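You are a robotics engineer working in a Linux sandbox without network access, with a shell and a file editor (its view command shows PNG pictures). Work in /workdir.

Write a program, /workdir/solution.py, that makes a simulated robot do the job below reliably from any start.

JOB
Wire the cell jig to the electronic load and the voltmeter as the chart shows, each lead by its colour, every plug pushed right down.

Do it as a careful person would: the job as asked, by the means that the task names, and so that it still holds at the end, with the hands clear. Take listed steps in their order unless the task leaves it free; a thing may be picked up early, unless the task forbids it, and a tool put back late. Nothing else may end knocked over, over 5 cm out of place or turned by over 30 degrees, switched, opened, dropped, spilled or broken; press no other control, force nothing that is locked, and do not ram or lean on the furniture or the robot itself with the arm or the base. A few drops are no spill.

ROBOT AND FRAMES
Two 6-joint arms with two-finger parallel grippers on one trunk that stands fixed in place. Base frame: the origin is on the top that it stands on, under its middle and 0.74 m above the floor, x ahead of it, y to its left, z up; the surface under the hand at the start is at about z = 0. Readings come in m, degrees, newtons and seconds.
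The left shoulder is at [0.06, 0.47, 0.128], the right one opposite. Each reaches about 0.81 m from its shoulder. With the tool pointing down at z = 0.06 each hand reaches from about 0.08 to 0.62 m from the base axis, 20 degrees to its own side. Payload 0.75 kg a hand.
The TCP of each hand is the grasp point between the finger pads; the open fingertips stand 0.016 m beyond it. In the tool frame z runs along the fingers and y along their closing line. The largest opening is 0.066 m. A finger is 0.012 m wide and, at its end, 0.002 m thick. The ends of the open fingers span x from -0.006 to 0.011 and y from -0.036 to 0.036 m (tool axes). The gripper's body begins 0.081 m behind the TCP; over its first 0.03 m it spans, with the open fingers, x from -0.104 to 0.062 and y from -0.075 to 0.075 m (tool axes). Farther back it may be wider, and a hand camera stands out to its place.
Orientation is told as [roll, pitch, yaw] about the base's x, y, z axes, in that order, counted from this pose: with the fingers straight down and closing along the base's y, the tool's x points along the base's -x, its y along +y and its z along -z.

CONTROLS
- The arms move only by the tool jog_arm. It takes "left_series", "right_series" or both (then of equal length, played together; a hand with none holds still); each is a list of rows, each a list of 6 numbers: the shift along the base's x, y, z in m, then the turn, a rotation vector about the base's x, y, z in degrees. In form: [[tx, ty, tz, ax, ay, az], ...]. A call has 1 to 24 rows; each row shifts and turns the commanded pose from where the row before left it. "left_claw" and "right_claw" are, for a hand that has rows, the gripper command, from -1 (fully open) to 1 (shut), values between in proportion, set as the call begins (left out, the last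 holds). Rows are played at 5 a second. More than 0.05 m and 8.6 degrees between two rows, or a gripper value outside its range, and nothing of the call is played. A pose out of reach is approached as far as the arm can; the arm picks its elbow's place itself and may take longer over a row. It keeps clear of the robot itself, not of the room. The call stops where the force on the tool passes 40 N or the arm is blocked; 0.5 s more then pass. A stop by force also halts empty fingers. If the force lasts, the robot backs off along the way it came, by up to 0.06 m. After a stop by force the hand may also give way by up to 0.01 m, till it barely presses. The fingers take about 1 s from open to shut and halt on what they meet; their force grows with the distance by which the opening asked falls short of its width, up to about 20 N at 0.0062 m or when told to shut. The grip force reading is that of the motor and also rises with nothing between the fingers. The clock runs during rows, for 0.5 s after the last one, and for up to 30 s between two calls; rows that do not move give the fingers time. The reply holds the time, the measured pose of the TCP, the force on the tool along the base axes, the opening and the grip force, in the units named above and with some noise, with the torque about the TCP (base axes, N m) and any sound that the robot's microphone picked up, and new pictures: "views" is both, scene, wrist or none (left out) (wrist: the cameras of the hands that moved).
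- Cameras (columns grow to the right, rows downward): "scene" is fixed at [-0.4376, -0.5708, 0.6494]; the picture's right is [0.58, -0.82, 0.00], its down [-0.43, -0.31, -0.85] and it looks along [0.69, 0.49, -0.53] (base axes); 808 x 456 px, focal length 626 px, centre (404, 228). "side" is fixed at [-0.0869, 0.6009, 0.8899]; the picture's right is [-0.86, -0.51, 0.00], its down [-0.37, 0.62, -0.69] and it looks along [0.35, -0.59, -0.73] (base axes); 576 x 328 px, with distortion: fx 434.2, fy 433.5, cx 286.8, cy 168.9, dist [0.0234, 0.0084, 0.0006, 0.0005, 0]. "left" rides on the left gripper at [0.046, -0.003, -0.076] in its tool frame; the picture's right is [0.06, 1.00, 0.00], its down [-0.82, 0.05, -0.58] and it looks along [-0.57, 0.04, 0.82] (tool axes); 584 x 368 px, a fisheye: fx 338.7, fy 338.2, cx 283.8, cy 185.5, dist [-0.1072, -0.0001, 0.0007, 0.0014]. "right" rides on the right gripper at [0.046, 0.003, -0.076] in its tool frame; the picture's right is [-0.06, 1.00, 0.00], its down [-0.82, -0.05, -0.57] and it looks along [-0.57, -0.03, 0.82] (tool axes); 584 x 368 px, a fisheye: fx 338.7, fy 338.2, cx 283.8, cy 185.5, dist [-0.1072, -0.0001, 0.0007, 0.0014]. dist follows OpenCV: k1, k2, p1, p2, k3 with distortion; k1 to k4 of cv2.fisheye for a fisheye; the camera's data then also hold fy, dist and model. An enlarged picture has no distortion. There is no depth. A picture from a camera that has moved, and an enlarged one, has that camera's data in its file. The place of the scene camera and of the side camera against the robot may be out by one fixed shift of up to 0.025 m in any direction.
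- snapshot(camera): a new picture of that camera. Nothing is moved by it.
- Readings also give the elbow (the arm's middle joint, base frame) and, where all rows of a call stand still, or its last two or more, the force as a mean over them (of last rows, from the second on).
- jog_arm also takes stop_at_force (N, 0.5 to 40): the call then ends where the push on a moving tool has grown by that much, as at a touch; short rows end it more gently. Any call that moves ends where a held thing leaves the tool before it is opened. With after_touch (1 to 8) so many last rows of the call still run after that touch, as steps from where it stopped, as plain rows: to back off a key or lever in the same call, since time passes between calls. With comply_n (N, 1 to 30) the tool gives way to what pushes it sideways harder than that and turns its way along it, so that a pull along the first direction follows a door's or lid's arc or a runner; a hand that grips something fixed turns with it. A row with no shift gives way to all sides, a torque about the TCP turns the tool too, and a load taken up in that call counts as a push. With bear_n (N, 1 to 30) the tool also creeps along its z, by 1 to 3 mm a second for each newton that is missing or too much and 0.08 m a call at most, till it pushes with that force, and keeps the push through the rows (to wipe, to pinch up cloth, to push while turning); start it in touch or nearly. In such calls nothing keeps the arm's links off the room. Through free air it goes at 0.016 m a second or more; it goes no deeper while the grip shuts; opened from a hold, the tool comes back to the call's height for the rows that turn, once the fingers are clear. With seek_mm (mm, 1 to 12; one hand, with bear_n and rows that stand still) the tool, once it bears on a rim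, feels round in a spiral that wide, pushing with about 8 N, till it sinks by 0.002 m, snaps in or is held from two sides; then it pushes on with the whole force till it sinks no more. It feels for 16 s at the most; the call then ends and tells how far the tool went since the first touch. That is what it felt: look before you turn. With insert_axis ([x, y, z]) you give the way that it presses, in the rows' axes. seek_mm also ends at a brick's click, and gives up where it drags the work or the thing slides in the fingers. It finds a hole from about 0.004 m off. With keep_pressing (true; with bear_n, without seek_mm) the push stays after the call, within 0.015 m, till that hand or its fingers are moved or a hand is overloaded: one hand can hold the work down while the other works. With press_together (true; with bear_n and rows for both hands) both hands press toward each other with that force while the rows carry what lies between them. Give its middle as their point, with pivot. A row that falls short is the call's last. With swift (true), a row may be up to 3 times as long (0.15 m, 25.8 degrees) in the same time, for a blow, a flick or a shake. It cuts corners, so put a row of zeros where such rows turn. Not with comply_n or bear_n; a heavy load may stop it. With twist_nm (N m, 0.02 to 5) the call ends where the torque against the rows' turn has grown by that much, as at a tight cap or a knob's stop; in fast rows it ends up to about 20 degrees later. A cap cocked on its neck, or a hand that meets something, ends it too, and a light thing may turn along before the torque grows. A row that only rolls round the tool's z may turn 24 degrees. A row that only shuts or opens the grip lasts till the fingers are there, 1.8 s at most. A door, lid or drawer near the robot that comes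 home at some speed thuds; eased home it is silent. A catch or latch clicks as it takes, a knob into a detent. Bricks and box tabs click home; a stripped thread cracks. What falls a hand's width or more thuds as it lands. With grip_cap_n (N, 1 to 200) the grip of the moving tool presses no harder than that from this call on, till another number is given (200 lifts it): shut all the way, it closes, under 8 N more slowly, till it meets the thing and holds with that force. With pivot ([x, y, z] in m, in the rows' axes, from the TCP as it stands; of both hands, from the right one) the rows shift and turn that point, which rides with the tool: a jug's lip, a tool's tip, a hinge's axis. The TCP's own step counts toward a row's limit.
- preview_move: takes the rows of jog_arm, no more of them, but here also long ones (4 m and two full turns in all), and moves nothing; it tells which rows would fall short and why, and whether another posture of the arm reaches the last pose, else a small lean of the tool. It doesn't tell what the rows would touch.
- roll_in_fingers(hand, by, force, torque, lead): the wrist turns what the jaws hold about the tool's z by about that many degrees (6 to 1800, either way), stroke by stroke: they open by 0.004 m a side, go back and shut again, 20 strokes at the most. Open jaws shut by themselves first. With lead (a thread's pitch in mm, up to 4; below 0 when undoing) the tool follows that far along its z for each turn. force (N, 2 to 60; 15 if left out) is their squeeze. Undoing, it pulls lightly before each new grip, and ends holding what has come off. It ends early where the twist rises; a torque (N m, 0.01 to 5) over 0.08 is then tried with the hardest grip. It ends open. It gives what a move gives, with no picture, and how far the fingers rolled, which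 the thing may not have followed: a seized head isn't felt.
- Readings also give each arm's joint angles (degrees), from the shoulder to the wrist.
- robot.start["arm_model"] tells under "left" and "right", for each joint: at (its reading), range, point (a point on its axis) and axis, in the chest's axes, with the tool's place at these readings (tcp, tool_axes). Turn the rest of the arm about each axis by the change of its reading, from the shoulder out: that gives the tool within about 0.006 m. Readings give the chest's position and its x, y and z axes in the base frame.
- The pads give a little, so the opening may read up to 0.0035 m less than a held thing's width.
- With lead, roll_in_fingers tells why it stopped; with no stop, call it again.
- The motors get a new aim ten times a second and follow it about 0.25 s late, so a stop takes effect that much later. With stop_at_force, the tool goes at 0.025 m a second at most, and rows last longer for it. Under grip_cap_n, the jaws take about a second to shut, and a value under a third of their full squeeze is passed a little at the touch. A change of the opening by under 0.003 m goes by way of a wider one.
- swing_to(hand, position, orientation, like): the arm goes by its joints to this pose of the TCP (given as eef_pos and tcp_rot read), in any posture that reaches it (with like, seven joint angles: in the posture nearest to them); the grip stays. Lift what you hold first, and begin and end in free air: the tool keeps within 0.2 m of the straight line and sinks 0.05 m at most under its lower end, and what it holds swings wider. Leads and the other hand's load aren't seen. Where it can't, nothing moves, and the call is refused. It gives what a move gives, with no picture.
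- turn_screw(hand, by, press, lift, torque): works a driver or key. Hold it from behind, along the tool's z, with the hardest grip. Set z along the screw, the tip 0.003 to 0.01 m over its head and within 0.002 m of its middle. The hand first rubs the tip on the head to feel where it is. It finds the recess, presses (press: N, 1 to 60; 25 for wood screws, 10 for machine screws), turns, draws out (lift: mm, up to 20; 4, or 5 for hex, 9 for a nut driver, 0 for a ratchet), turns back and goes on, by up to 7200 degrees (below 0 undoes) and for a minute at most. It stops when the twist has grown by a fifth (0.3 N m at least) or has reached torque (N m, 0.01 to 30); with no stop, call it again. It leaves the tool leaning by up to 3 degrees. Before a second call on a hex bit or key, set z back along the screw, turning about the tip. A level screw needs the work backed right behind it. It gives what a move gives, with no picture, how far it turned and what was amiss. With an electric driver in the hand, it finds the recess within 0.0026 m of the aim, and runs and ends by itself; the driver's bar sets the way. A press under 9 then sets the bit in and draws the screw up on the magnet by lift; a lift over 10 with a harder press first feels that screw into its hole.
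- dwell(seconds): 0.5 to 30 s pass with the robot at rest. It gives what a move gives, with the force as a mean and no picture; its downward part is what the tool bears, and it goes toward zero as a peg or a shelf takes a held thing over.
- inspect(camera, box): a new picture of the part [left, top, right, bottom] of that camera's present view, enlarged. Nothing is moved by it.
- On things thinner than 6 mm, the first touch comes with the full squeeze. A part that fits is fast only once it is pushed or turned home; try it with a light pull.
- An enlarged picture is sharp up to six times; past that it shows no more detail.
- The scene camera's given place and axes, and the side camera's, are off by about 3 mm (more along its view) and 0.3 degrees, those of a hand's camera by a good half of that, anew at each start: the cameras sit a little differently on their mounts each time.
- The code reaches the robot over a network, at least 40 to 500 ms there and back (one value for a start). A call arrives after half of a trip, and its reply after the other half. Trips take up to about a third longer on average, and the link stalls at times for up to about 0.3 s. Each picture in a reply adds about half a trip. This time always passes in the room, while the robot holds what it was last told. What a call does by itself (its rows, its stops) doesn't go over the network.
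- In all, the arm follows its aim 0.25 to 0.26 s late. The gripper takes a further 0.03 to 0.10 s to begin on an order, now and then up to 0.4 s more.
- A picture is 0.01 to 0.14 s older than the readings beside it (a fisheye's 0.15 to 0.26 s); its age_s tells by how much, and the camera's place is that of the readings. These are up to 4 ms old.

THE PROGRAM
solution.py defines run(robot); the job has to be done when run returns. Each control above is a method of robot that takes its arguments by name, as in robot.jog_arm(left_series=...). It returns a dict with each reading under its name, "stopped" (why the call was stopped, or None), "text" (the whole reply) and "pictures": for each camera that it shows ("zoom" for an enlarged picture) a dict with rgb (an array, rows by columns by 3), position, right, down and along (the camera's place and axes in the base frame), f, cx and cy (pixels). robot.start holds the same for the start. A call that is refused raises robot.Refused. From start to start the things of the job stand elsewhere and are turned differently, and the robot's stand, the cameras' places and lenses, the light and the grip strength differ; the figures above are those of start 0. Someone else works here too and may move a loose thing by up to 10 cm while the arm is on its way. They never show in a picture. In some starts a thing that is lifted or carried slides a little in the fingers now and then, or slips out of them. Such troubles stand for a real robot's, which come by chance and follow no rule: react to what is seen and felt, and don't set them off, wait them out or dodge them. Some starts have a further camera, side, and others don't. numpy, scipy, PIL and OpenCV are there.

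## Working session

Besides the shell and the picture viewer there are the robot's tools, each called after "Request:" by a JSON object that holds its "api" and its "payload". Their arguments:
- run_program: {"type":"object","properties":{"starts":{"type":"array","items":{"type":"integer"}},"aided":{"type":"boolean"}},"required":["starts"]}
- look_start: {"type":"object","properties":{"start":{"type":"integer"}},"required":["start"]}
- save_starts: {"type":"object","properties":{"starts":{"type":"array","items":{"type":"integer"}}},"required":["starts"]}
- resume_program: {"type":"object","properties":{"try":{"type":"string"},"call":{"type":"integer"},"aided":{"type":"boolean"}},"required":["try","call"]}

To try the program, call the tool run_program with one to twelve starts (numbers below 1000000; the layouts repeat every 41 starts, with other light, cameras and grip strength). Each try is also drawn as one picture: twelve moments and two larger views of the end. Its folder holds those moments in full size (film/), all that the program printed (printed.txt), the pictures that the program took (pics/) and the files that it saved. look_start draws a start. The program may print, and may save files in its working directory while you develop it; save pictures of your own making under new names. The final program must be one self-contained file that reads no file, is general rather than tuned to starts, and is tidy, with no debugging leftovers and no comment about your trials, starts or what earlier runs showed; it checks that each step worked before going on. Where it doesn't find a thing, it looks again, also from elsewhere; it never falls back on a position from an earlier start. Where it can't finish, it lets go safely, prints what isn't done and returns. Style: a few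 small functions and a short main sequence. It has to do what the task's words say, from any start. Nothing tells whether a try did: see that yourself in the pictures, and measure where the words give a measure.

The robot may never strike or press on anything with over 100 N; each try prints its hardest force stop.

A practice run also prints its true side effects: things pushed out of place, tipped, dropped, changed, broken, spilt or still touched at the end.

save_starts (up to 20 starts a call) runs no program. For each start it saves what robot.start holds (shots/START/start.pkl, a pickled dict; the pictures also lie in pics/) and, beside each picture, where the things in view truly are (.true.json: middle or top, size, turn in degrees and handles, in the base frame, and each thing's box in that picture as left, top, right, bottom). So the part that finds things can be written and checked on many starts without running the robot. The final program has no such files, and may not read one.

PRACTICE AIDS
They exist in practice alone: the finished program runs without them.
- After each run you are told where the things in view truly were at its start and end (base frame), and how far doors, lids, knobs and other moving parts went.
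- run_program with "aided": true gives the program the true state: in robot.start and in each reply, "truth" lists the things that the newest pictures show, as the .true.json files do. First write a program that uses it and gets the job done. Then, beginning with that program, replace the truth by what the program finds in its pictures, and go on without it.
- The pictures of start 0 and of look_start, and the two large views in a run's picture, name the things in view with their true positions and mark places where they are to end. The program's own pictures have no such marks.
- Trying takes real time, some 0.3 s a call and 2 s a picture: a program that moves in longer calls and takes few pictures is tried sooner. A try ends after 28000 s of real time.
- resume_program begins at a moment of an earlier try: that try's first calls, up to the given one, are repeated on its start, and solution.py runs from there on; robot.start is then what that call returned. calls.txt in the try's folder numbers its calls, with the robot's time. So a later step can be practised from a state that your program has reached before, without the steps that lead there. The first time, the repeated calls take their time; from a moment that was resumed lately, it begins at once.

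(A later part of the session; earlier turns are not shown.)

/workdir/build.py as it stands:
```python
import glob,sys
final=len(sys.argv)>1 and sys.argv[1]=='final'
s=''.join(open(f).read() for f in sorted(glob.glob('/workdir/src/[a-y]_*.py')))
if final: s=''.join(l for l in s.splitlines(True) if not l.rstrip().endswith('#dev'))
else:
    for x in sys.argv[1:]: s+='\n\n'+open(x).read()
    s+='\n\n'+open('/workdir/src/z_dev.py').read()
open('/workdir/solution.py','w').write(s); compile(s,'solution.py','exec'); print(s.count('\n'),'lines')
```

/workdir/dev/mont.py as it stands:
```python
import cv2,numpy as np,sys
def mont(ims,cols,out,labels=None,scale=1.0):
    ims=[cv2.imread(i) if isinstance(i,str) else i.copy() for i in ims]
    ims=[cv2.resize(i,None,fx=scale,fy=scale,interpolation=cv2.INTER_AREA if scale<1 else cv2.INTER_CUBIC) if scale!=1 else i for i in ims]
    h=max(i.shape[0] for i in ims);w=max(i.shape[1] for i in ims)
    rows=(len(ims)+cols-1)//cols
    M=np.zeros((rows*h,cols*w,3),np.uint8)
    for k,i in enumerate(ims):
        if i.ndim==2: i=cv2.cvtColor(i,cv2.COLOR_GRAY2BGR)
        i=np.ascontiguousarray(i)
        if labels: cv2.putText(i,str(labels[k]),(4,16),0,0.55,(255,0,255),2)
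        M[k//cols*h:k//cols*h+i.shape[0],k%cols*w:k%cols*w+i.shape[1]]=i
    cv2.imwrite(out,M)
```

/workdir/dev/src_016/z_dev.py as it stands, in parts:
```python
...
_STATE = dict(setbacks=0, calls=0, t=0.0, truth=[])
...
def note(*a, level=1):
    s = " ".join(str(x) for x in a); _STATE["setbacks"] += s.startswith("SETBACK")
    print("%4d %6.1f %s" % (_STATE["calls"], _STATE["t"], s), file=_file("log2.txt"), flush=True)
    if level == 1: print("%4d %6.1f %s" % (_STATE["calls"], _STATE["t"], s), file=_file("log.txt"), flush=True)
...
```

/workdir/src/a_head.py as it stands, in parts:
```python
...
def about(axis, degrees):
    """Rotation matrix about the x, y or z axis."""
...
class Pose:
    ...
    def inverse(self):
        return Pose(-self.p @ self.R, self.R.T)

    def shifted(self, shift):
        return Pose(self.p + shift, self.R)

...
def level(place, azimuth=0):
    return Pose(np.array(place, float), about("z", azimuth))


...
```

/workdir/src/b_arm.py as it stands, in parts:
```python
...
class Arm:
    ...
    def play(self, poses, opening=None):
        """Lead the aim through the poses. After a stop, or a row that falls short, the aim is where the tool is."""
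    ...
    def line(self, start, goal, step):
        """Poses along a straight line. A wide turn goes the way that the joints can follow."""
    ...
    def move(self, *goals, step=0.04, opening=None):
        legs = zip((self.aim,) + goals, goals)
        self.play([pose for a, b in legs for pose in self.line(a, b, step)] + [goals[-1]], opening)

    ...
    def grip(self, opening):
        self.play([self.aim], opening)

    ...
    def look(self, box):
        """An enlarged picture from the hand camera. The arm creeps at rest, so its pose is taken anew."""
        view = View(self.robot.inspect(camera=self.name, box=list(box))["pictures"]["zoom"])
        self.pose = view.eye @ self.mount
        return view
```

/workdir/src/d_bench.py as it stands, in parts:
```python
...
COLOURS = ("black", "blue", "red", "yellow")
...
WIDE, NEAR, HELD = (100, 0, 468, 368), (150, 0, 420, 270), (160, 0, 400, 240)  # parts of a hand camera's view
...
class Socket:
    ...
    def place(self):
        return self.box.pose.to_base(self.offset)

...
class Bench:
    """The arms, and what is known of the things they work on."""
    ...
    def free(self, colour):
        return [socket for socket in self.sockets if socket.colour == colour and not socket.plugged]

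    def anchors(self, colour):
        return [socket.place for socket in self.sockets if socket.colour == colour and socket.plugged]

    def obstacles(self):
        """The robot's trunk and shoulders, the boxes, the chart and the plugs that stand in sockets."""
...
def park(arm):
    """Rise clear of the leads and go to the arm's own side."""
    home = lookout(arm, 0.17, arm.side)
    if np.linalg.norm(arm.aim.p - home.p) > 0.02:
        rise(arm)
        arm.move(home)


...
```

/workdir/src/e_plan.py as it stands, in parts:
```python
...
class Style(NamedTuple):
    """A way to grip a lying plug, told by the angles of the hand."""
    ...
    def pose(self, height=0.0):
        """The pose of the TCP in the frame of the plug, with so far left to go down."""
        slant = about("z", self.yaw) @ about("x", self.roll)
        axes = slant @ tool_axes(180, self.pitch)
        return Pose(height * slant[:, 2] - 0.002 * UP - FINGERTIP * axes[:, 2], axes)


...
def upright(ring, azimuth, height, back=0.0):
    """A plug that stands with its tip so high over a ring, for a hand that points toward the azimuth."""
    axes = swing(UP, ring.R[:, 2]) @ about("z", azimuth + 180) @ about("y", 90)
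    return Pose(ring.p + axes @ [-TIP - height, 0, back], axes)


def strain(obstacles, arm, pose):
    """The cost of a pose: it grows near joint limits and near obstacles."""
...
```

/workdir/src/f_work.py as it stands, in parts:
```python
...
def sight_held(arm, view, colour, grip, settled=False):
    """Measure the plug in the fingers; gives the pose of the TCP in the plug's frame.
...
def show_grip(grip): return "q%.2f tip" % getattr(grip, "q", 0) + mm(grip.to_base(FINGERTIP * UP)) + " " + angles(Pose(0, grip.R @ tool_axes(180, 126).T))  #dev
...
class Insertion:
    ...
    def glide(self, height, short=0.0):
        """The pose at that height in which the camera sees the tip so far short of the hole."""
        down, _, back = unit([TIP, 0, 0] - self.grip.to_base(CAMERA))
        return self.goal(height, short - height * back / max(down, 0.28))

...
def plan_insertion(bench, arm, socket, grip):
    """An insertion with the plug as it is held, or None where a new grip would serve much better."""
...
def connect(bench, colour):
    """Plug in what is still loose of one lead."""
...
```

View /workdir/dev/v/a.png

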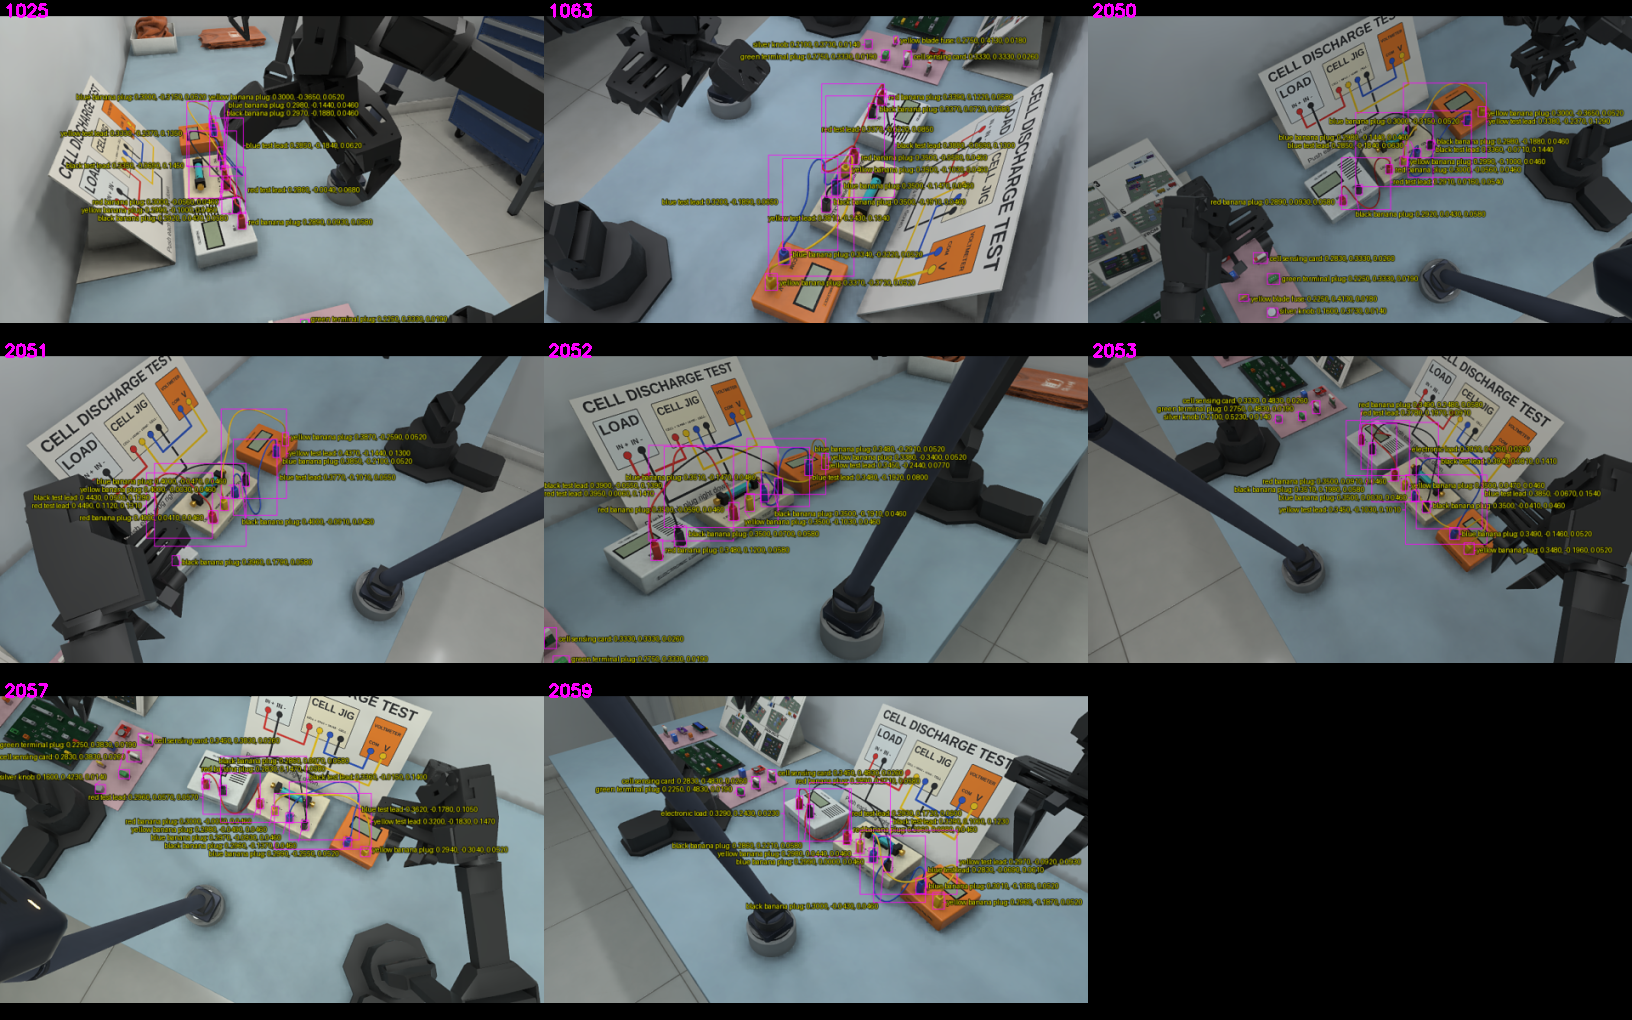

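```bash
cd /workdir/dev && cat > mkres.py <<'E'
"""mkres.py RUN CALL -> dev/res.py with resumed(robot) giving the bench"""
import sys,re
run,call=sys.argv[1],int(sys.argv[2]); B={}; D=[]
for l in open(f'/workdir/runs/{run}/log.txt'):
    if int(l.split()[0])>call: break
    if m:=re.search(r'box (\w+) \[(.*?)\] (-?\d+)',l): B[m[1]]=([float(x)/1000 for x in m[2].split()],float(m[3]))
    if 'DONE' in l: D.append(l.split('DONE ')[1].strip())
open('/workdir/dev/res.py','w').write(f'''
def resumed(robot):
    s = dict(robot.start); s.update(robot.dwell(seconds=0.5))
    s["pictures"] = {{n: robot.snapshot(camera=n)["pictures"][n] for n in ("left", "right")}}
    s.setdefault("arm_model", {{n: {{"point": [0, [0.06, k * 0.47, 0]]}} for n, k in (("left", 1), ("right", -1))}})
    robot.start = s
    bench = Bench(robot)
    for box in bench.boxes: box.pose = level(*{B}[box.name])
    for socket in bench.sockets: socket.plugged = socket.home = str(socket) in {D}
    return bench
def run(robot):
    bench = resumed(robot)
    for colour in sorted(COLOURS, key=lambda c: len(bench.free(c))): connect(bench, colour)
    for arm in bench.arms: park(arm)
''')
E
python mkres.py 025_start2052 199; cat > x6.py <<'E'
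def shots(robot, tag):
    r = robot.inspect(camera="scene", box=[100, 40, 520, 300]); r2 = robot.snapshot(camera="side")
    ims = [cv2.resize(r["pictures"]["zoom"]["rgb"], (530, 328)), cv2.resize(r2["pictures"]["side"]["rgb"], (576, 328))]
    cv2.imwrite(f"shot_{tag}.png", np.hstack(ims)[..., ::-1])
    note(tag, [t for t in _STATE["truth"] if t["name"] == "blue test lead"])
def run(robot):
    bench = resumed(robot); arm = bench.arms[1]; socket = bench.free("blue")[0]
    ins = plan_insertion(bench, arm, socket, Style().pose())
    poses = arm.line(arm.aim, ins.glide(0.045, short=-0.025), 0.04)
    shots(robot, "00")
    for k in range(0, len(poses), 3):
        arm.play(poses[k:k + 3]); shots(robot, "%02d" % (k + 3))
E
cd .. && python build.py dev/res.py dev/x6.py
```

```text
1306 lines
```

Request:
{"api": "resume_program", "payload": {"try": "025_start2052", "call": 199, "aided": true}}

```text
start 2052: the program ran to its end; ended at 298 s after 21 calls; force stops 0; side effects: blue test plug is still touched; picture: runs/026_start2052/film.png
truly, at the start (base frame, m): red test lead middle [0.212, -0.176, 0.003]; red banana plug middle [0.215, 0.047, 0.007], turned -98.0 degrees; red banana plug middle [0.21, -0.4, 0.007], turned -99.0 degrees; black test lead middle [0.285, -0.12, 0.003]; black banana plug middle [0.285, 0.104, 0.007], turned -104.0 degrees; black banana plug middle [0.285, -0.343, 0.007], turned -105.0 degrees; yellow test lead middle [0.132, -0.089, 0.003]; yellow banana plug middle [0.167, 0.132, 0.007], turned -106.0 degrees; yellow banana plug middle [0.098, -0.31, 0.007], turned -107.0 degrees; blue test lead middle [0.243, -0.168, 0.003]; blue banana plug middle [0.246, 0.055, 0.007], turned -98.0 degrees; blue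 banana plug middle [0.24, -0.392, 0.007], turned -99.0 degrees; electronic load middle [0.391, 0.096, 0.023], turned -88.0 degrees; bench voltmeter middle [0.384, -0.325, 0.02], turned -102.0 degrees; cell test jig middle [0.392, -0.125, 0.029], turned -90.0 degrees; wiring chart middle [0.574, -0.125, 0.133], turned -90.0 degrees
truly, at the end (base frame, m): red test lead middle [0.212, -0.176, 0.003]; red banana plug middle [0.215, 0.047, 0.007], turned -98.0 degrees; red banana plug middle [0.21, -0.4, 0.007], turned -99.0 degrees; black test lead middle [0.379, -0.061, 0.146]; black banana plug middle [0.35, 0.069, 0.058], turned 176.0 degrees; black banana plug middle [0.35, -0.191, 0.046], turned -6.0 degrees; yellow test lead middle [0.132, -0.089, 0.003]; yellow banana plug middle [0.167, 0.132, 0.007], turned -106.0 degrees; yellow banana plug middle [0.098, -0.31, 0.007], turned -107.0 degrees; blue test lead middle [0.325, -0.174, 0.105]; blue banana plug middle [0.278, -0.124, 0.121], turned 166.0 degrees; blue banana plug middle [0.349, -0.291, 0.052], turned -12.0 degrees; cell test jig middle [0.392, -0.125, 0.029], turned -90.0 degrees; bench voltmeter middle [0.384, -0.325, 0.02], turned -102.0 degrees; electronic load middle [0.391, 0.096, 0.023], turned -88.0 degrees; wiring chart middle [0.574, -0.125, 0.133], turned -90.0 degrees
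```

```bash
cd /workdir/dev && cut -c1-330 ../runs/026_start2052/log.txt; cat > shots.py <<'E'
import sys,glob
from mont import mont
f=sorted(glob.glob(f'/workdir/runs/{sys.argv[1]}*/shot_*.png'))
mont(f,2,'v/a.png',[x[-6:-4] for x in f],0.8)
E
python shots.py 026
```

```text
   4  285.0   held q0.60 tip[-0.3 -0.5 -4.9] ypr[1 5.0 0.0]
   4  285.0  insert the blue socket of the jig cost 0.3 az -15 easiest 0.3
   6  285.0 00 [{'name': 'blue test lead', 'centre': [0.316, -0.146, 0.075], 'corners': [[0.246, 0.01, 0.081], [0.349, -0.291, 0.079], [0.35, -0.29, 0.096], [0.246, 0.01, 0.081]], 'top_z': 0.113}]
   9  288.6 03 [{'name': 'blue test lead', 'centre': [0.322, -0.157, 0.08], 'corners': [[0.259, -0.026, 0.104], [0.349, -0.291, 0.079], [0.349, -0.291, 0.092], [0.259, -0.026, 0.104]], 'top_z': 0.114}]
  12  290.7 06 [{'name': 'blue test lead', 'centre': [0.324, -0.165, 0.086], 'corners': [[0.267, -0.056, 0.118], [0.349, -0.291, 0.079], [0.349, -0.291, 0.092], [0.267, -0.056, 0.118]], 'top_z': 0.128}]
  15  293.1 09 [{'name': 'blue test lead', 'centre': [0.327, -0.17, 0.092], 'corners': [[0.276, -0.086, 0.127], [0.349, -0.291, 0.079], [0.349, -0.291, 0.092], [0.276, -0.086, 0.127]], 'top_z': 0.144}]
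  18  295.1 12 [{'name': 'blue test lead', 'centre': [0.326, -0.173, 0.101], 'corners': [[0.278, -0.114, 0.143], [0.349, -0.291, 0.083], [0.349, -0.29, 0.096], [0.309, -0.126, 0.047]], 'top_z': 0.165}]
  21  296.9 15 [{'name': 'blue test lead', 'centre': [0.325, -0.174, 0.105], 'corners': [[0.278, -0.124, 0.148], [0.349, -0.291, 0.083], [0.349, -0.29, 0.096], [0.313, -0.127, 0.051]], 'top_z': 0.172}]
  21  296.9 END wall 92 cpu 1
```

View /workdir/dev/v/a.png

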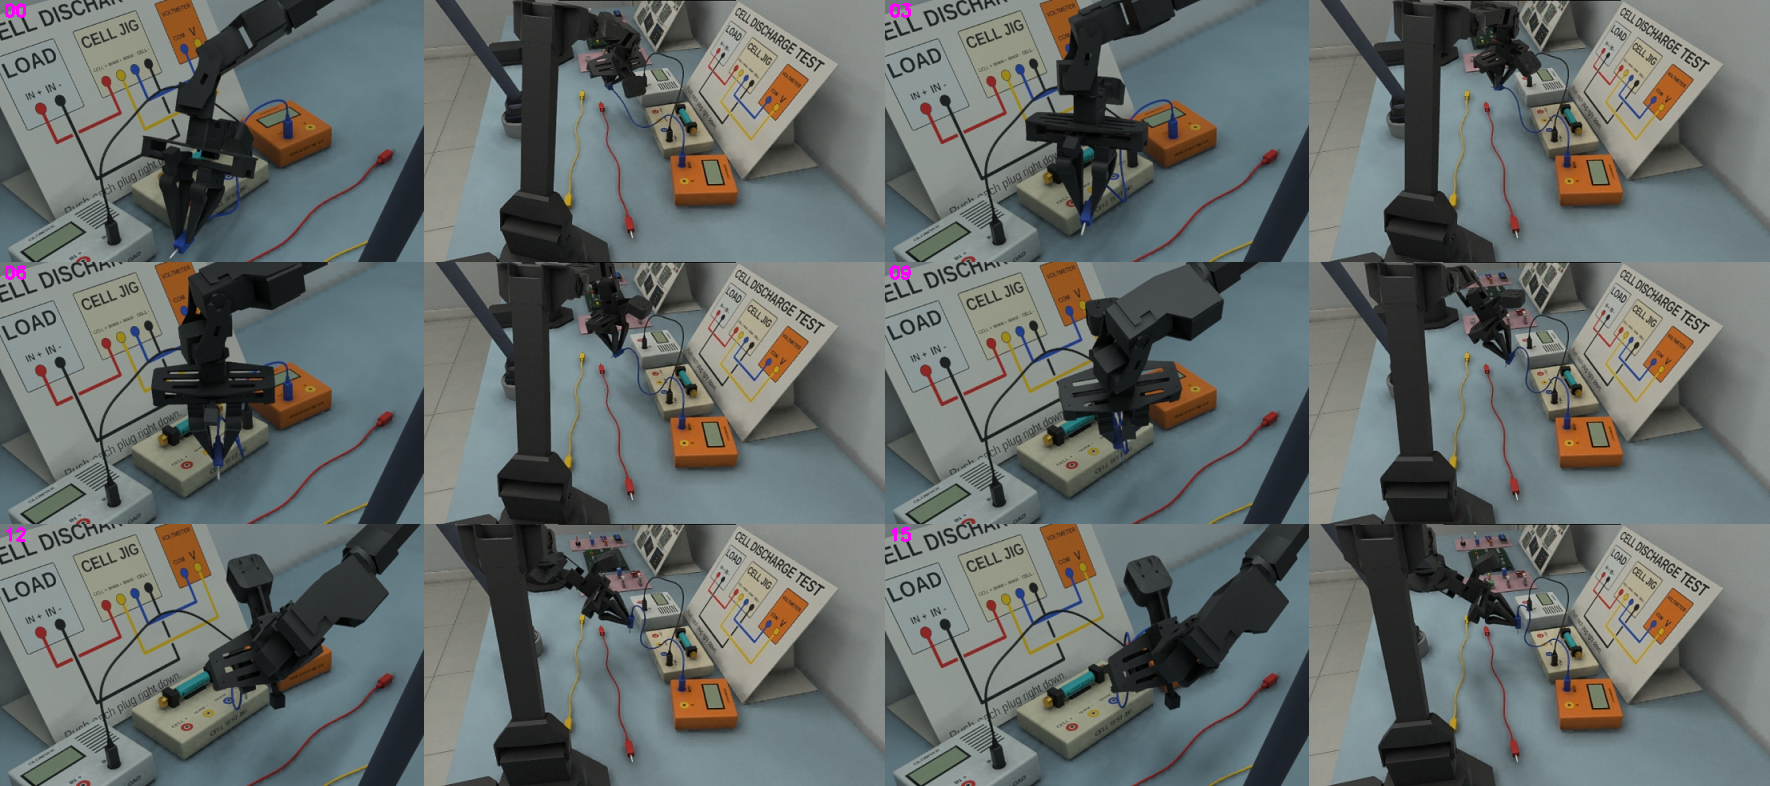

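```bash
cd /workdir/dev && cat > x6.py <<'E'
def lead(robot, tag, colour="blue"):
    robot.snapshot(camera="side")
    note(tag, [(t["centre"], t["top_z"]) for t in _STATE["truth"] if t["name"] == colour + " test lead"])
def run(robot):
    bench = resumed(robot); arm = bench.arms[1]; socket = bench.free("blue")[0]
    ins = plan_insertion(bench, arm, socket, Style().pose())
    start = arm.aim; S = ins.glide(0.045, short=-0.025); A = bench.anchors("blue")[0]
    plug = (S @ ins.grip.inverse()).p
    for d, h in ((0.24, 0), (0.27, 0), (0.30, 0), (0.32, 0), (0.24, 0.06), (0.27, 0.06), (0.30, 0.06), (0.2, 0.12), (0.25, 0.12)):
        y = A[1] + np.sqrt(d ** 2 - (plug[0] - A[0]) ** 2)
        lead(robot, "start")
        arm.move(S.shifted([0, y - plug[1], h])); lead(robot, f"  W {d} {h}")
        arm.move(S); lead(robot, "  S")
        g = sight_held(arm, arm.look(HELD), "blue", ins.grip); note("   held", show_grip(g))
        arm.move(start)
E
cd .. && python build.py dev/res.py dev/x6.py
```

```text
1309 lines
```

Request:
{"api": "resume_program", "payload": {"try": "025_start2052", "call": 199, "aided": true}}

```text
start 2052: the program ran to its end; ended at 386 s after 67 calls; force stops 0; side effects: blue test plug is still touched; picture: runs/027_start2052/film.png
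truly, at the start (base frame, m): red test lead middle [0.212, -0.176, 0.003]; red banana plug middle [0.215, 0.047, 0.007], turned -98.0 degrees; red banana plug middle [0.21, -0.4, 0.007], turned -99.0 degrees; black test lead middle [0.285, -0.12, 0.003]; black banana plug middle [0.285, 0.104, 0.007], turned -104.0 degrees; black banana plug middle [0.285, -0.343, 0.007], turned -105.0 degrees; yellow test lead middle [0.132, -0.089, 0.003]; yellow banana plug middle [0.167, 0.132, 0.007], turned -106.0 degrees; yellow banana plug middle [0.098, -0.31, 0.007], turned -107.0 degrees; blue test lead middle [0.243, -0.168, 0.003]; blue banana plug middle [0.246, 0.055, 0.007], turned -98.0 degrees; blue banana plug middle [0.24, -0.392, 0.007], turned -99.0 degrees; electronic load middle [0.391, 0.096, 0.023], turned -88.0 degrees; bench voltmeter middle [0.384, -0.325, 0.02], turned -102.0 degrees; cell test jig middle [0.392, -0.125, 0.029], turned -90.0 degrees; wiring chart middle [0.574, -0.125, 0.133], turned -90.0 degrees
truly, at the end (base frame, m): red test lead middle [0.212, -0.176, 0.003]; red banana plug middle [0.215, 0.047, 0.007], turned -98.0 degrees; red banana plug middle [0.21, -0.4, 0.007], turned -99.0 degrees; black test lead middle [0.382, -0.06, 0.145]; black banana plug middle [0.35, 0.07, 0.058], turned 176.0 degrees; black banana plug middle [0.35, -0.191, 0.046], turned -6.0 degrees; yellow test lead middle [0.132, -0.089, 0.003]; yellow banana plug middle [0.167, 0.132, 0.007], turned -106.0 degrees; yellow banana plug middle [0.098, -0.31, 0.007], turned -107.0 degrees; blue test lead middle [0.31, -0.14, 0.06]; blue banana plug middle [0.24, 0.041, 0.088], turned -39.0 degrees; blue banana plug middle [0.348, -0.291, 0.052], turned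 -11.0 degrees; electronic load middle [0.391, 0.096, 0.023], turned -88.0 degrees; cell test jig middle [0.392, -0.125, 0.029], turned -90.0 degrees; green terminal plug middle [0.275, 0.333, 0.019], turned -90.0 degrees; cell sensing card middle [0.333, 0.333, 0.026], turned -90.0 degrees
```

```bash
cd /workdir/dev && cut -c13-130 ../runs/027_start2052/log.txt
```

```text
  held q0.60 tip[-0.1 -0.3 -4.7] ypr[1 5.0 0.0]
 insert the blue socket of the jig cost 0.4 az -15 easiest 0.3
start [([0.316, -0.146, 0.075], 0.113)]
  W 0.24 0 [([0.334, -0.152, 0.111], 0.173)]
  S [([0.328, -0.172, 0.109], 0.175)]
   held q0.44 tip[-0.2 -0.3 -4.8] ypr[1 5.6 0.0]
start [([0.311, -0.142, 0.062], 0.104)]
  W 0.27 0 [([0.327, -0.143, 0.101], 0.17)]
  S [([0.322, -0.171, 0.099], 0.176)]
   held q0.36 tip[-0.3 -0.3 -4.7] ypr[0 5.7 0.0]
start [([0.31, -0.142, 0.06], 0.103)]
  W 0.3 0 [([0.33, -0.131, 0.118], 0.183)]
  S [([0.326, -0.171, 0.104], 0.173)]
   held q0.47 tip[-1.2 -0.3 -4.7] ypr[0 8.9 0.1]
start [([0.311, -0.142, 0.059], 0.103)]
  W 0.32 0 [([0.335, -0.126, 0.129], 0.185)]
  S [([0.338, -0.17, 0.113], 0.176)]
   held q0.39 tip[-1.3 -0.3 -4.6] ypr[0 8.9 0.1]
start [([0.31, -0.141, 0.06], 0.103)]
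  W 0.24 0.06 [([0.327, -0.15, 0.136], 0.233)]
  S [([0.324, -0.171, 0.105], 0.177)]
   held q0.44 tip[-1.4 -0.3 -4.7] ypr[0 9.0 0.1]
start [([0.31, -0.141, 0.06], 0.103)]
  W 0.27 0.06 [([0.338, -0.141, 0.148], 0.234)]
  S [([0.338, -0.17, 0.118], 0.178)]
   held q0.40 tip[-1.0 -0.4 -3.4] ypr[1 6.7 0.1]
start [([0.309, -0.141, 0.061], 0.103)]
  W 0.3 0.06 [([0.335, -0.134, 0.158], 0.24)]
  S [([0.346, -0.171, 0.119], 0.181)]
   held q0.48 tip[-1.7 -0.3 -3.3] ypr[0 9.8 0.1]
start [([0.309, -0.142, 0.059], 0.103)]
  W 0.2 0.12 [([0.345, -0.171, 0.184], 0.298)]
  S [([0.359, -0.175, 0.128], 0.19)]
   held q0.48 tip[-1.8 -0.3 -3.0] ypr[0 8.4 0.1]
start [([0.309, -0.141, 0.06], 0.103)]
  W 0.25 0.12 [([0.338, -0.153, 0.186], 0.294)]
  S [([0.353, -0.172, 0.121], 0.179)]
   held q0.51 tip[-1.9 -0.3 -3.2] ypr[0 9.8 0.1]
END wall 633 cpu 6
```

```bash
cd /workdir/dev && cat > rod.py <<'E'
import numpy as np
from scipy.optimize import minimize
N=26; L=0.39; h=L/N
def solve(th,d,dz,end,ell):
    # angles from +y, anchor leaves straight up; 'end' = tangent at the held end
    def E(t):
        a=np.r_[np.pi/2,t,end]; k=np.diff(a); w=np.r_[2,np.ones(N-1),2]
        z=np.cumsum(h*np.sin(t))-h/2*np.sin(t)
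        e=0.5*np.sum(w*k*k)/h+np.sum(z)*h/ell**3
        g=(w*k)[:-1]/h-(w*k)[1:]/h+h*np.cos(t)*(np.arange(N,0,-1)-.5)*h/ell**3
        return e/100,g/100
    c=dict(type='eq',fun=lambda t:[np.sum(h*np.cos(t))-d,np.sum(h*np.sin(t))-dz],jac=lambda t:[-h*np.sin(t),h*np.cos(t)])
    return minimize(E,th,jac=True,constraints=c,method='SLSQP',options=dict(maxiter=300,ftol=1e-10)).x
def zs(t): return 0.079+np.r_[0,np.cumsum(h*np.sin(t))]
def path(ell,*P,th=None):
    th=np.linspace(0.8,-0.5,N)*np.exp(-np.arange(N)/10) if th is None else th; out=[]
    for a,b in zip(P[:1]+P,P):
        for t in np.linspace(0,1,12):
            x=np.array(a)*(1-t)+np.array(b)*t; th=solve(th,x[0],x[1],np.radians(x[2]),ell)
        out.append('%.3f/%.3f/%.3f'%(zs(th).mean(),zs(th).max(),zs(th).min()))
    return out
if __name__=='__main__':
    for ell in (0.04,0.05,0.055,0.06,0.065,0.07,0.08):
        print(ell,path(ell,(0.32,0,0),(0.325,0.075,-90),(0.18,0.07,-90),(0.145,0,-90)),path(ell,(0.32,0,0),(0.18,0.07,-90))[1:],path(ell,(0.32,0,0),(0.27,0.07,-90),(0.26,0,-90))[1:])
E
python rod.py; python - <<'E'
import glob
from mont import mont
f=sorted(glob.glob('/workdir/runs/025_start2058/film/*.png'))[2:11]
mont(f,3,'v/a.png',[x[-12:-4] for x in f],0.68)
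E
```

```text
0.04 ['0.033/0.089/-0.012', '0.086/0.163/0.043', '0.059/0.158/-0.019', '0.019/0.089/-0.061'] ['0.059/0.158/-0.019'] ['0.070/0.158/0.009', '0.030/0.089/-0.032']
0.05 ['0.039/0.093/-0.006', '0.098/0.167/0.056', '0.070/0.161/-0.006', '0.029/0.092/-0.050'] ['0.070/0.161/-0.006'] ['0.081/0.162/0.021', '0.041/0.093/-0.021']
0.055 ['0.043/0.096/-0.003', '0.104/0.171/0.064', '0.075/0.164/-0.000', '0.034/0.094/-0.045'] ['0.075/0.164/-0.000'] ['0.087/0.165/0.028', '0.047/0.097/-0.015']
0.06 ['0.046/0.098/-0.001', '0.110/0.174/0.072', '0.080/0.167/0.006', '0.038/0.097/-0.040'] ['0.080/0.167/0.006'] ['0.092/0.168/0.034', '0.052/0.099/-0.009']
0.065 ['0.049/0.101/0.003', '0.117/0.177/0.079', '0.085/0.169/0.012', '0.041/0.098/-0.036'] ['0.085/0.169/0.012'] ['0.098/0.171/0.041', '0.057/0.101/-0.003']
0.07 ['0.053/0.104/0.006', '0.126/0.182/0.079', '0.089/0.171/0.017', '0.044/0.100/-0.032'] ['0.089/0.171/0.017'] ['0.104/0.174/0.049', '0.062/0.104/0.003']
0.08 ['0.061/0.111/0.015', '0.157/0.198/0.079', '0.194/0.255/0.079', '0.166/0.232/0.079'] ['0.098/0.177/0.028'] ['0.120/0.186/0.070', '0.072/0.111/0.016']
```

View /workdir/dev/v/a.png

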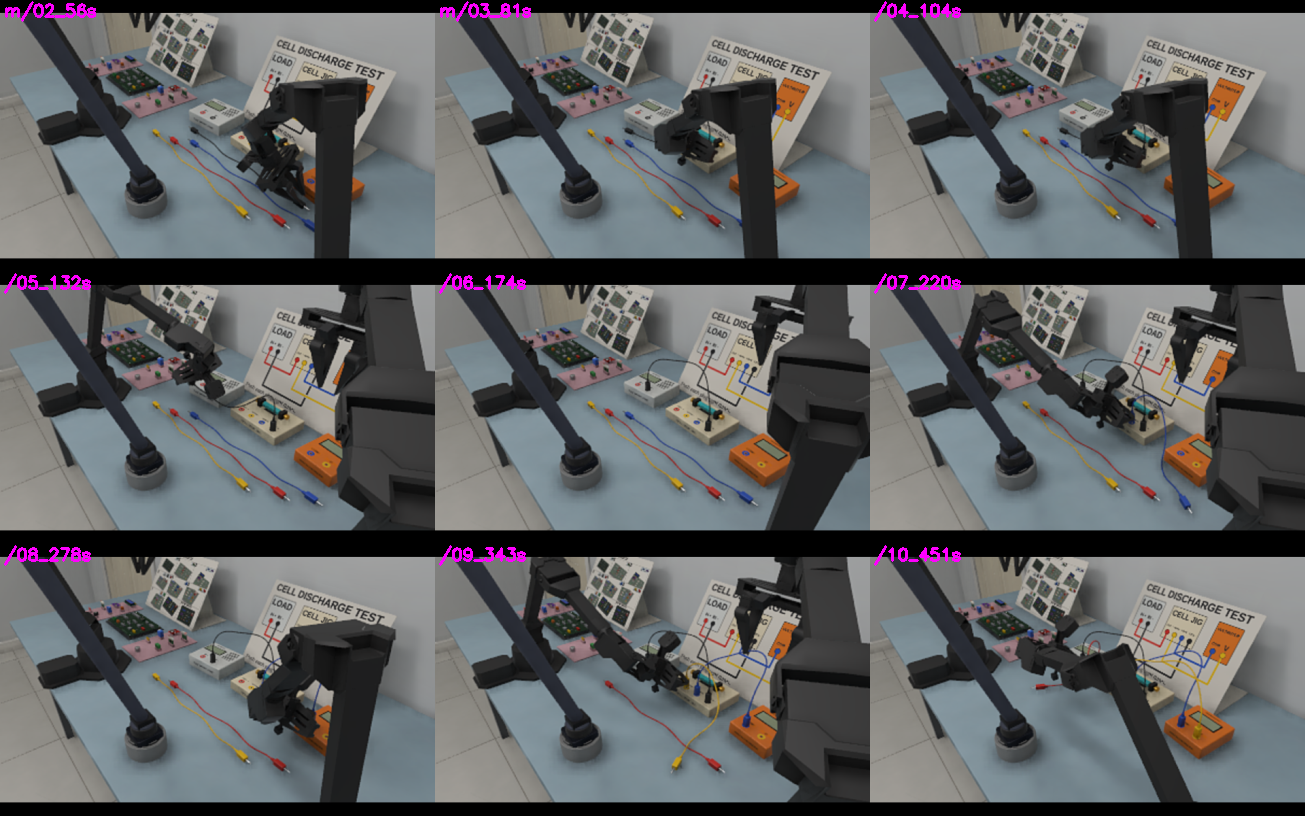

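```bash
cd /workdir/dev && cat > t14.py <<'E'
from rod import *
for ell in (0.064,0.07):
  for dz in (0,0.07,0.13):
    for tilt in (15,30,45,60):
        row=[]
        for d in (0.2,0.23,0.26,0.29,0.32):
            if np.hypot(d,dz)>0.335: continue
            o=path(ell,(0.32,0,0),(d,dz,-90-tilt),(0.18,0.07,-90))
            row.append('%.2f:%s'%(d,o[-1][:5]))
        print(ell,dz,tilt,*row)
E
time python t14.py
```

```text
0.064 0 15 0.20:0.084 0.23:0.084 0.26:0.084 0.29:0.084 0.32:0.084
0.064 0 30 0.20:0.084 0.23:0.084 0.26:0.084 0.29:0.084 0.32:0.084
0.064 0 45 0.20:0.084 0.23:0.084 0.26:0.084 0.29:0.084 0.32:0.084
0.064 0 60 0.20:0.084 0.23:0.084 0.26:0.084 0.29:0.084 0.32:0.084
0.064 0.07 15 0.20:0.084 0.23:0.084 0.26:0.084 0.29:0.084 0.32:0.084
0.064 0.07 30 0.20:0.084 0.23:0.084 0.26:0.084 0.29:0.084 0.32:0.084
0.064 0.07 45 0.20:0.084 0.23:0.084 0.26:0.084 0.29:0.084 0.32:0.084
0.064 0.07 60 0.20:0.084 0.23:0.084 0.26:0.084 0.29:0.084 0.32:0.084
0.064 0.13 15 0.20:0.084 0.23:0.084 0.26:0.084 0.29:0.084
0.064 0.13 30 0.20:0.084 0.23:0.084 0.26:0.084 0.29:0.084
0.064 0.13 45 0.20:0.084 0.23:0.084 0.26:0.084 0.29:0.084
0.064 0.13 60 0.20:0.084 0.23:0.084 0.26:0.084 0.29:0.084
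0.07 0 15 0.20:0.089 0.23:0.089 0.26:0.089 0.29:0.089 0.32:0.089
0.07 0 30 0.20:0.089 0.23:0.089 0.26:0.089 0.29:0.089 0.32:0.089
0.07 0 45 0.20:0.089 0.23:0.191 0.26:0.191 0.29:0.191 0.32:0.191
0.07 0 60 0.20:0.191 0.23:0.191 0.26:0.191 0.29:0.191 0.32:0.191
0.07 0.07 15 0.20:0.089 0.23:0.089 0.26:0.089 0.29:0.089 0.32:0.089
0.07 0.07 30 0.20:0.089 0.23:0.089 0.26:0.089 0.29:0.089 0.32:0.089
0.07 0.07 45 0.20:0.191 0.23:0.191 0.26:0.191 0.29:0.191 0.32:0.191
0.07 0.07 60 0.20:0.191 0.23:0.191 0.26:0.191 0.29:0.191 0.32:0.191
0.07 0.13 15 0.20:0.089 0.23:0.089 0.26:0.089 0.29:0.089
0.07 0.13 30 0.20:0.089 0.23:0.191 0.26:0.191 0.29:0.089
0.07 0.13 45 0.20:0.191 0.23:0.191 0.26:0.191 0.29:0.191
0.07 0.13 60 0.20:0.191 0.23:0.191 0.26:0.191 0.29:0.191
real	0m9.660s
user	0m18.644s
sys	0m0.061s
```

```bash
cd /workdir/dev && cat > t15.py <<'E'
import re,numpy as np
R={1025:(.068,.145,.135,.062),1040:(.122,.126,.099,.128),1063:(.085,.13,.134,.065),2050:(.054,.144,.129,.063),2065:(.118,.12,.131,.134),2051:(.131,.129,.13,.055),2052:(.141,.139,.077,.08),2053:(.091,.141,.101,.154),2057:(.057,.14,.147,.105),2058:(.135,.134,.143,.152),2059:(.06,.123,.093,.061),2060:(.131,.135,.145,.154)}
out=[]
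for s,z in R.items():
    z=dict(zip(('red','black','yellow','blue'),z)); first={}
    for l in open(f'/workdir/runs/025_start{s}/log.txt'):
        if m:=re.search(r'lying q\S+ \[(.*?)\] ypr\[(\S+)',l): p=np.array(m[1].split(),float); hd=float(m[2])
        if m:=re.search(r'pick (\w+)',l): arm=m[1]
        if m:=re.search(r'insert the (\w+) socket of the (\w+) cost \S+ az (\S+)',l): az=int(m[3])
        if m:=re.search(r'TRUE \[(.*?)\]',l): t=np.array(m[1].split(','),float)*1000
        if m:=re.search(r'DONE the (\w+) socket of the (\w+)',l):
            c=m[1]
            if c not in first: first[c]=(t,az,arm)
            else:
                a,az1,arm1=first[c]; v=p-a; sg=np.sign(t[1]-a[1])
                out.append('%-6s z %.3f %d into %-9s arms %s%s span %3.0f d0 %3.0f dx %4.0f rel-heading %4.0f twist %4d'%(c,z[c],s,m[2],arm1[0],arm[0],np.linalg.norm(t-a),np.hypot(*v[:2]),v[0],sg*((hd-np.degrees(np.arctan2(v[1],v[0]))+180)%360-180),sg*(az+az1)))
print('\n'.join(sorted(out)))
E
python t15.py
```

```text
black  z 0.120 2065 into jig       arms lr span 244 d0 330 dx  -41 rel-heading  -19 twist  -15
black  z 0.123 2059 into load      arms rl span 262 d0 259 dx  -71 rel-heading  -38 twist    5
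black  z 0.126 1040 into jig       arms lr span 244 d0 337 dx  -43 rel-heading  -14 twist    0
black  z 0.129 2051 into load      arms rl span 269 d0 202 dx  -95 rel-heading  -60 twist    0
black  z 0.130 1063 into jig       arms lr span 264 d0 348 dx  -54 rel-heading   -4 twist   10
black  z 0.134 2058 into load      arms rl span 266 d0 304 dx  -69 rel-heading   -3 twist    0
black  z 0.135 2060 into jig       arms lr span 261 d0 332 dx  -65 rel-heading  -13 twist    0
black  z 0.139 2052 into load      arms rl span 260 d0 296 dx  -67 rel-heading   -2 twist   -5
black  z 0.140 2057 into load      arms rl span 237 d0 283 dx  -74 rel-heading   -3 twist    0
black  z 0.141 2053 into load      arms rl span 239 d0 309 dx  -60 rel-heading   -5 twist    5
black  z 0.144 2050 into load      arms rl span 234 d0 284 dx  -62 rel-heading  -12 twist  -10
black  z 0.145 1025 into load      arms rl span 234 d0 281 dx  -62 rel-heading   -9 twist   -5
blue   z 0.055 2051 into jig       arms rl span 163 d0 349 dx  -66 rel-heading    0 twist  -20
blue   z 0.061 2059 into voltmeter arms lr span 140 d0 142 dx  -97 rel-heading  -75 twist   15
blue   z 0.062 1025 into voltmeter arms rr span 171 d0 244 dx -119 rel-heading  -37 twist   15
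blue   z 0.063 2050 into voltmeter arms rr span 171 d0 244 dx -117 rel-heading  -36 twist   15
blue   z 0.065 1063 into jig       arms rr span 176 d0 347 dx -106 rel-heading  -26 twist  -40
blue   z 0.080 2052 into jig       arms rr span 144 d0 342 dx -106 rel-heading    0 twist  -25
blue   z 0.105 2057 into voltmeter arms lr span 161 d0 290 dx  -82 rel-heading   -7 twist   35
blue   z 0.128 1040 into voltmeter arms lr span 155 d0 288 dx -163 rel-heading   11 twist   25
blue   z 0.134 2065 into voltmeter arms lr span 155 d0 282 dx -158 rel-heading    6 twist   20
blue   z 0.152 2058 into voltmeter arms lr span 177 d0 290 dx  -98 rel-heading    8 twist   20
blue   z 0.154 2053 into voltmeter arms lr span 148 d0 197 dx -100 rel-heading  -30 twist   15
blue   z 0.154 2060 into voltmeter arms lr span 170 d0 254 dx -138 rel-heading   13 twist   20
red    z 0.054 2050 into load      arms rl span 150 d0 258 dx  -56 rel-heading  -31 twist  -15
red    z 0.057 2057 into load      arms rl span 151 d0 231 dx -160 rel-heading  -12 twist  -25
red    z 0.060 2059 into load      arms rl span 183 d0 256 dx -129 rel-heading  -12 twist    0
red    z 0.068 1025 into load      arms rl span 150 d0 287 dx -196 rel-heading   21 twist  -20
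red    z 0.085 1063 into load      arms rl span 181 d0 229 dx -135 rel-heading   -2 twist  -35
red    z 0.091 2053 into load      arms rl span 157 d0 298 dx -189 rel-heading   20 twist    5
red    z 0.118 2065 into load      arms rl span 166 d0 243 dx -157 rel-heading  -28 twist   35
red    z 0.122 1040 into load      arms rl span 165 d0 242 dx -154 rel-heading  -29 twist   35
red    z 0.131 2051 into load      arms rl span 186 d0 220 dx -162 rel-heading   18 twist  -10
red    z 0.131 2060 into load      arms rl span 179 d0 191 dx -178 rel-heading   24 twist  -10
red    z 0.135 2058 into load      arms rl span 184 d0 224 dx -166 rel-heading   13 twist   -5
red    z 0.141 2052 into load      arms rl span 178 d0 289 dx -161 rel-heading   14 twist  -30
yellow z 0.077 2052 into voltmeter arms lr span 237 d0 329 dx -259 rel-heading    7 twist   30
yellow z 0.093 2059 into voltmeter arms lr span 231 d0 309 dx -202 rel-heading    7 twist    5
yellow z 0.099 1040 into voltmeter arms lr span 246 d0 327 dx -220 rel-heading    2 twist    0
yellow z 0.101 2053 into voltmeter arms lr span 243 d0 358 dx -179 rel-heading    1 twist   -5
yellow z 0.129 2050 into voltmeter arms lr span 264 d0 264 dx -222 rel-heading  -21 twist   35
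yellow z 0.130 2051 into voltmeter arms lr span 256 d0 348 dx -253 rel-heading    5 twist   25
yellow z 0.131 2065 into voltmeter arms lr span 245 d0 329 dx -221 rel-heading    1 twist    0
yellow z 0.134 1063 into voltmeter arms lr span 270 d0 284 dx -226 rel-heading   23 twist   35
yellow z 0.135 1025 into voltmeter arms lr span 264 d0 265 dx -224 rel-heading  -20 twist   35
yellow z 0.143 2058 into voltmeter arms lr span 271 d0 276 dx -204 rel-heading   22 twist   20
yellow z 0.145 2060 into voltmeter arms lr span 263 d0 260 dx -209 rel-heading   -4 twist   10
yellow z 0.147 2057 into voltmeter arms lr span 255 d0 262 dx -204 rel-heading   26 twist   45
```

```bash
cd /workdir/dev && cat > x6.py <<'E'
def lead(tag, colour):
    return tag + str([(t["centre"], t["top_z"]) for t in _STATE["truth"] if t["name"] == colour + " test lead"])
TRIALS = ((40,0.08,0.06,0,0), (60,0.08,0.06,0,0), (60,0.12,0.04,0,0), (60,0.08,0.06,0.08,0), (80,0.10,0.06,0.08,0), (40,0.14,0.02,0.05,0), (60,0.14,0.02,0.08,0), (0,0.08,0.08,0.1,45), (30,0.1,0.06,0.08,30), (0,0.14,0.0,0.03,0), (20,0.16,0.04,0,0))
COLOUR, ARM = "blue", 1
def run(robot):
    bench = resumed(robot); arm = bench.arms[ARM]; socket = bench.free(COLOUR)[0]
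    ins = plan_insertion(bench, arm, socket, Style().pose())
    start = arm.aim; S = ins.glide(0.045, short=-0.025); A = bench.anchors(COLOUR)[0]; sg = np.sign(socket.place[1] - A[1])
    for nod, h, back, dy, roll in TRIALS:
        P = upright(ins.ring, ins.azimuth, h, back)
        W = Pose(P.p + [0, sg * dy, 0], about("x", -sg * roll) @ P.R @ about("y", -nod)) @ ins.grip
        cost = strain(bench.obstacles(), arm, W)
        if cost > 30: note(nod, h, back, dy, roll, "unreachable"); continue
        arm.move(W, S)
        ins.grip = sight_held(arm, arm.look(WIDE), COLOUR, ins.grip); note(lead(f"{nod, h, back, dy, roll} {cost:.1f} ", COLOUR), show_grip(ins.grip))
        arm.move(start)
E
cd .. && python build.py dev/res.py dev/x6.py
```

```text
1310 lines
```

Request:
{"api": "resume_program", "payload": {"try": "025_start2052", "call": 199, "aided": true}}

```text
start 2052: the program ran to its end; ended at 389 s after 38 calls; force stops 0; side effects: blue test plug is still touched; picture: runs/028_start2052/film.png
truly, at the start (base frame, m): red test lead middle [0.212, -0.176, 0.003]; red banana plug middle [0.215, 0.047, 0.007], turned -98.0 degrees; red banana plug middle [0.21, -0.4, 0.007], turned -99.0 degrees; black test lead middle [0.285, -0.12, 0.003]; black banana plug middle [0.285, 0.104, 0.007], turned -104.0 degrees; black banana plug middle [0.285, -0.343, 0.007], turned -105.0 degrees; yellow test lead middle [0.132, -0.089, 0.003]; yellow banana plug middle [0.167, 0.132, 0.007], turned -106.0 degrees; yellow banana plug middle [0.098, -0.31, 0.007], turned -107.0 degrees; blue test lead middle [0.243, -0.168, 0.003]; blue banana plug middle [0.246, 0.055, 0.007], turned -98.0 degrees; blue banana plug middle [0.24,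 -0.392, 0.007], turned -99.0 degrees; electronic load middle [0.391, 0.096, 0.023], turned -88.0 degrees; bench voltmeter middle [0.384, -0.325, 0.02], turned -102.0 degrees; cell test jig middle [0.392, -0.125, 0.029], turned -90.0 degrees; wiring chart middle [0.574, -0.125, 0.133], turned -90.0 degrees
truly, at the end (base frame, m): red test lead middle [0.212, -0.176, 0.003]; red banana plug middle [0.215, 0.047, 0.007], turned -98.0 degrees; red banana plug middle [0.21, -0.4, 0.007], turned -99.0 degrees; black test lead middle [0.376, -0.06, 0.148]; black banana plug middle [0.35, 0.07, 0.058], turned 176.0 degrees; black banana plug middle [0.35, -0.191, 0.046], turned -6.0 degrees; yellow test lead middle [0.132, -0.089, 0.003]; yellow banana plug middle [0.167, 0.132, 0.007], turned -106.0 degrees; yellow banana plug middle [0.098, -0.31, 0.007], turned -107.0 degrees; blue test lead middle [0.306, -0.14, 0.055]; blue banana plug middle [0.239, 0.042, 0.088], turned -65.0 degrees; blue banana plug middle [0.348, -0.291, 0.052], turned -11.0 degrees; electronic load middle [0.391, 0.096, 0.023], turned -88.0 degrees; cell test jig middle [0.392, -0.125, 0.029], turned -90.0 degrees; green terminal plug middle [0.275, 0.333, 0.019], turned -90.0 degrees; cell sensing card middle [0.333, 0.333, 0.026], turned -90.0 degrees
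```

```bash
cd /workdir/dev && cut -c13-150 ../runs/028_start2052/log.txt; python - <<'E'
import glob
from mont import mont
f=sorted(glob.glob('/workdir/runs/028_start2052/pics/*zoom.png'))[1:]
mont(f,4,'v/a.png',list(range(len(f))),0.5)
E
```

```text
  held q0.60 tip[-0.1 -0.3 -4.7] ypr[1 5.0 0.0]
 insert the blue socket of the jig cost 0.4 az -15 easiest 0.3
(40, 0.08, 0.06, 0, 0) 0.0 [([0.325, -0.174, 0.108], 0.178)] q0.44 tip[-0.2 -0.3 -4.5] ypr[1 6.2 0.1]
(60, 0.08, 0.06, 0, 0) 0.0 [([0.317, -0.176, 0.093], 0.172)] q0.41 tip[-0.2 -0.3 -4.4] ypr[0 5.6 0.0]
(60, 0.12, 0.04, 0, 0) 0.0 [([0.318, -0.175, 0.093], 0.171)] q0.45 tip[-0.3 -0.3 -4.4] ypr[0 6.1 0.1]
(60, 0.08, 0.06, 0.08, 0) 0.0 [([0.32, -0.174, 0.089], 0.165)] q0.41 tip[-2.6 -0.3 -4.3] ypr[0 14.4 0.1]
(80, 0.1, 0.06, 0.08, 0) 0.0 [([0.32, -0.174, 0.09], 0.166)] q0.44 tip[-2.7 -0.3 -4.1] ypr[0 14.6 0.1]
(40, 0.14, 0.02, 0.05, 0) 0.0 [([0.321, -0.173, 0.093], 0.169)] q0.47 tip[-2.8 -0.3 -4.1] ypr[0 14.7 0.1]
(60, 0.14, 0.02, 0.08, 0) 0.0 [([0.322, -0.172, 0.093], 0.168)] q0.40 tip[-3.7 -0.3 -3.9] ypr[0 17.5 0.1]
(0, 0.08, 0.08, 0.1, 45) 0.0 [([0.341, -0.17, 0.11], 0.17)] q0.51 tip[-3.8 -0.2 -4.0] ypr[0 17.7 0.1]
(30, 0.1, 0.06, 0.08, 30) 0.0 [([0.323, -0.173, 0.093], 0.167)] q0.47 tip[-4.2 -0.3 -2.9] ypr[0 17.5 0.1]
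(0, 0.14, 0.0, 0.03, 0) 0.0 [([0.323, -0.173, 0.096], 0.173)] q0.45 tip[-4.3 -0.3 -2.8] ypr[0 17.5 0.1]
(20, 0.16, 0.04, 0, 0) 0.0 [([0.327, -0.171, 0.104], 0.177)] q0.46 tip[-5.4 -0.3 -2.2] ypr[0 21.8 0.2]
END wall 457 cpu 7
```

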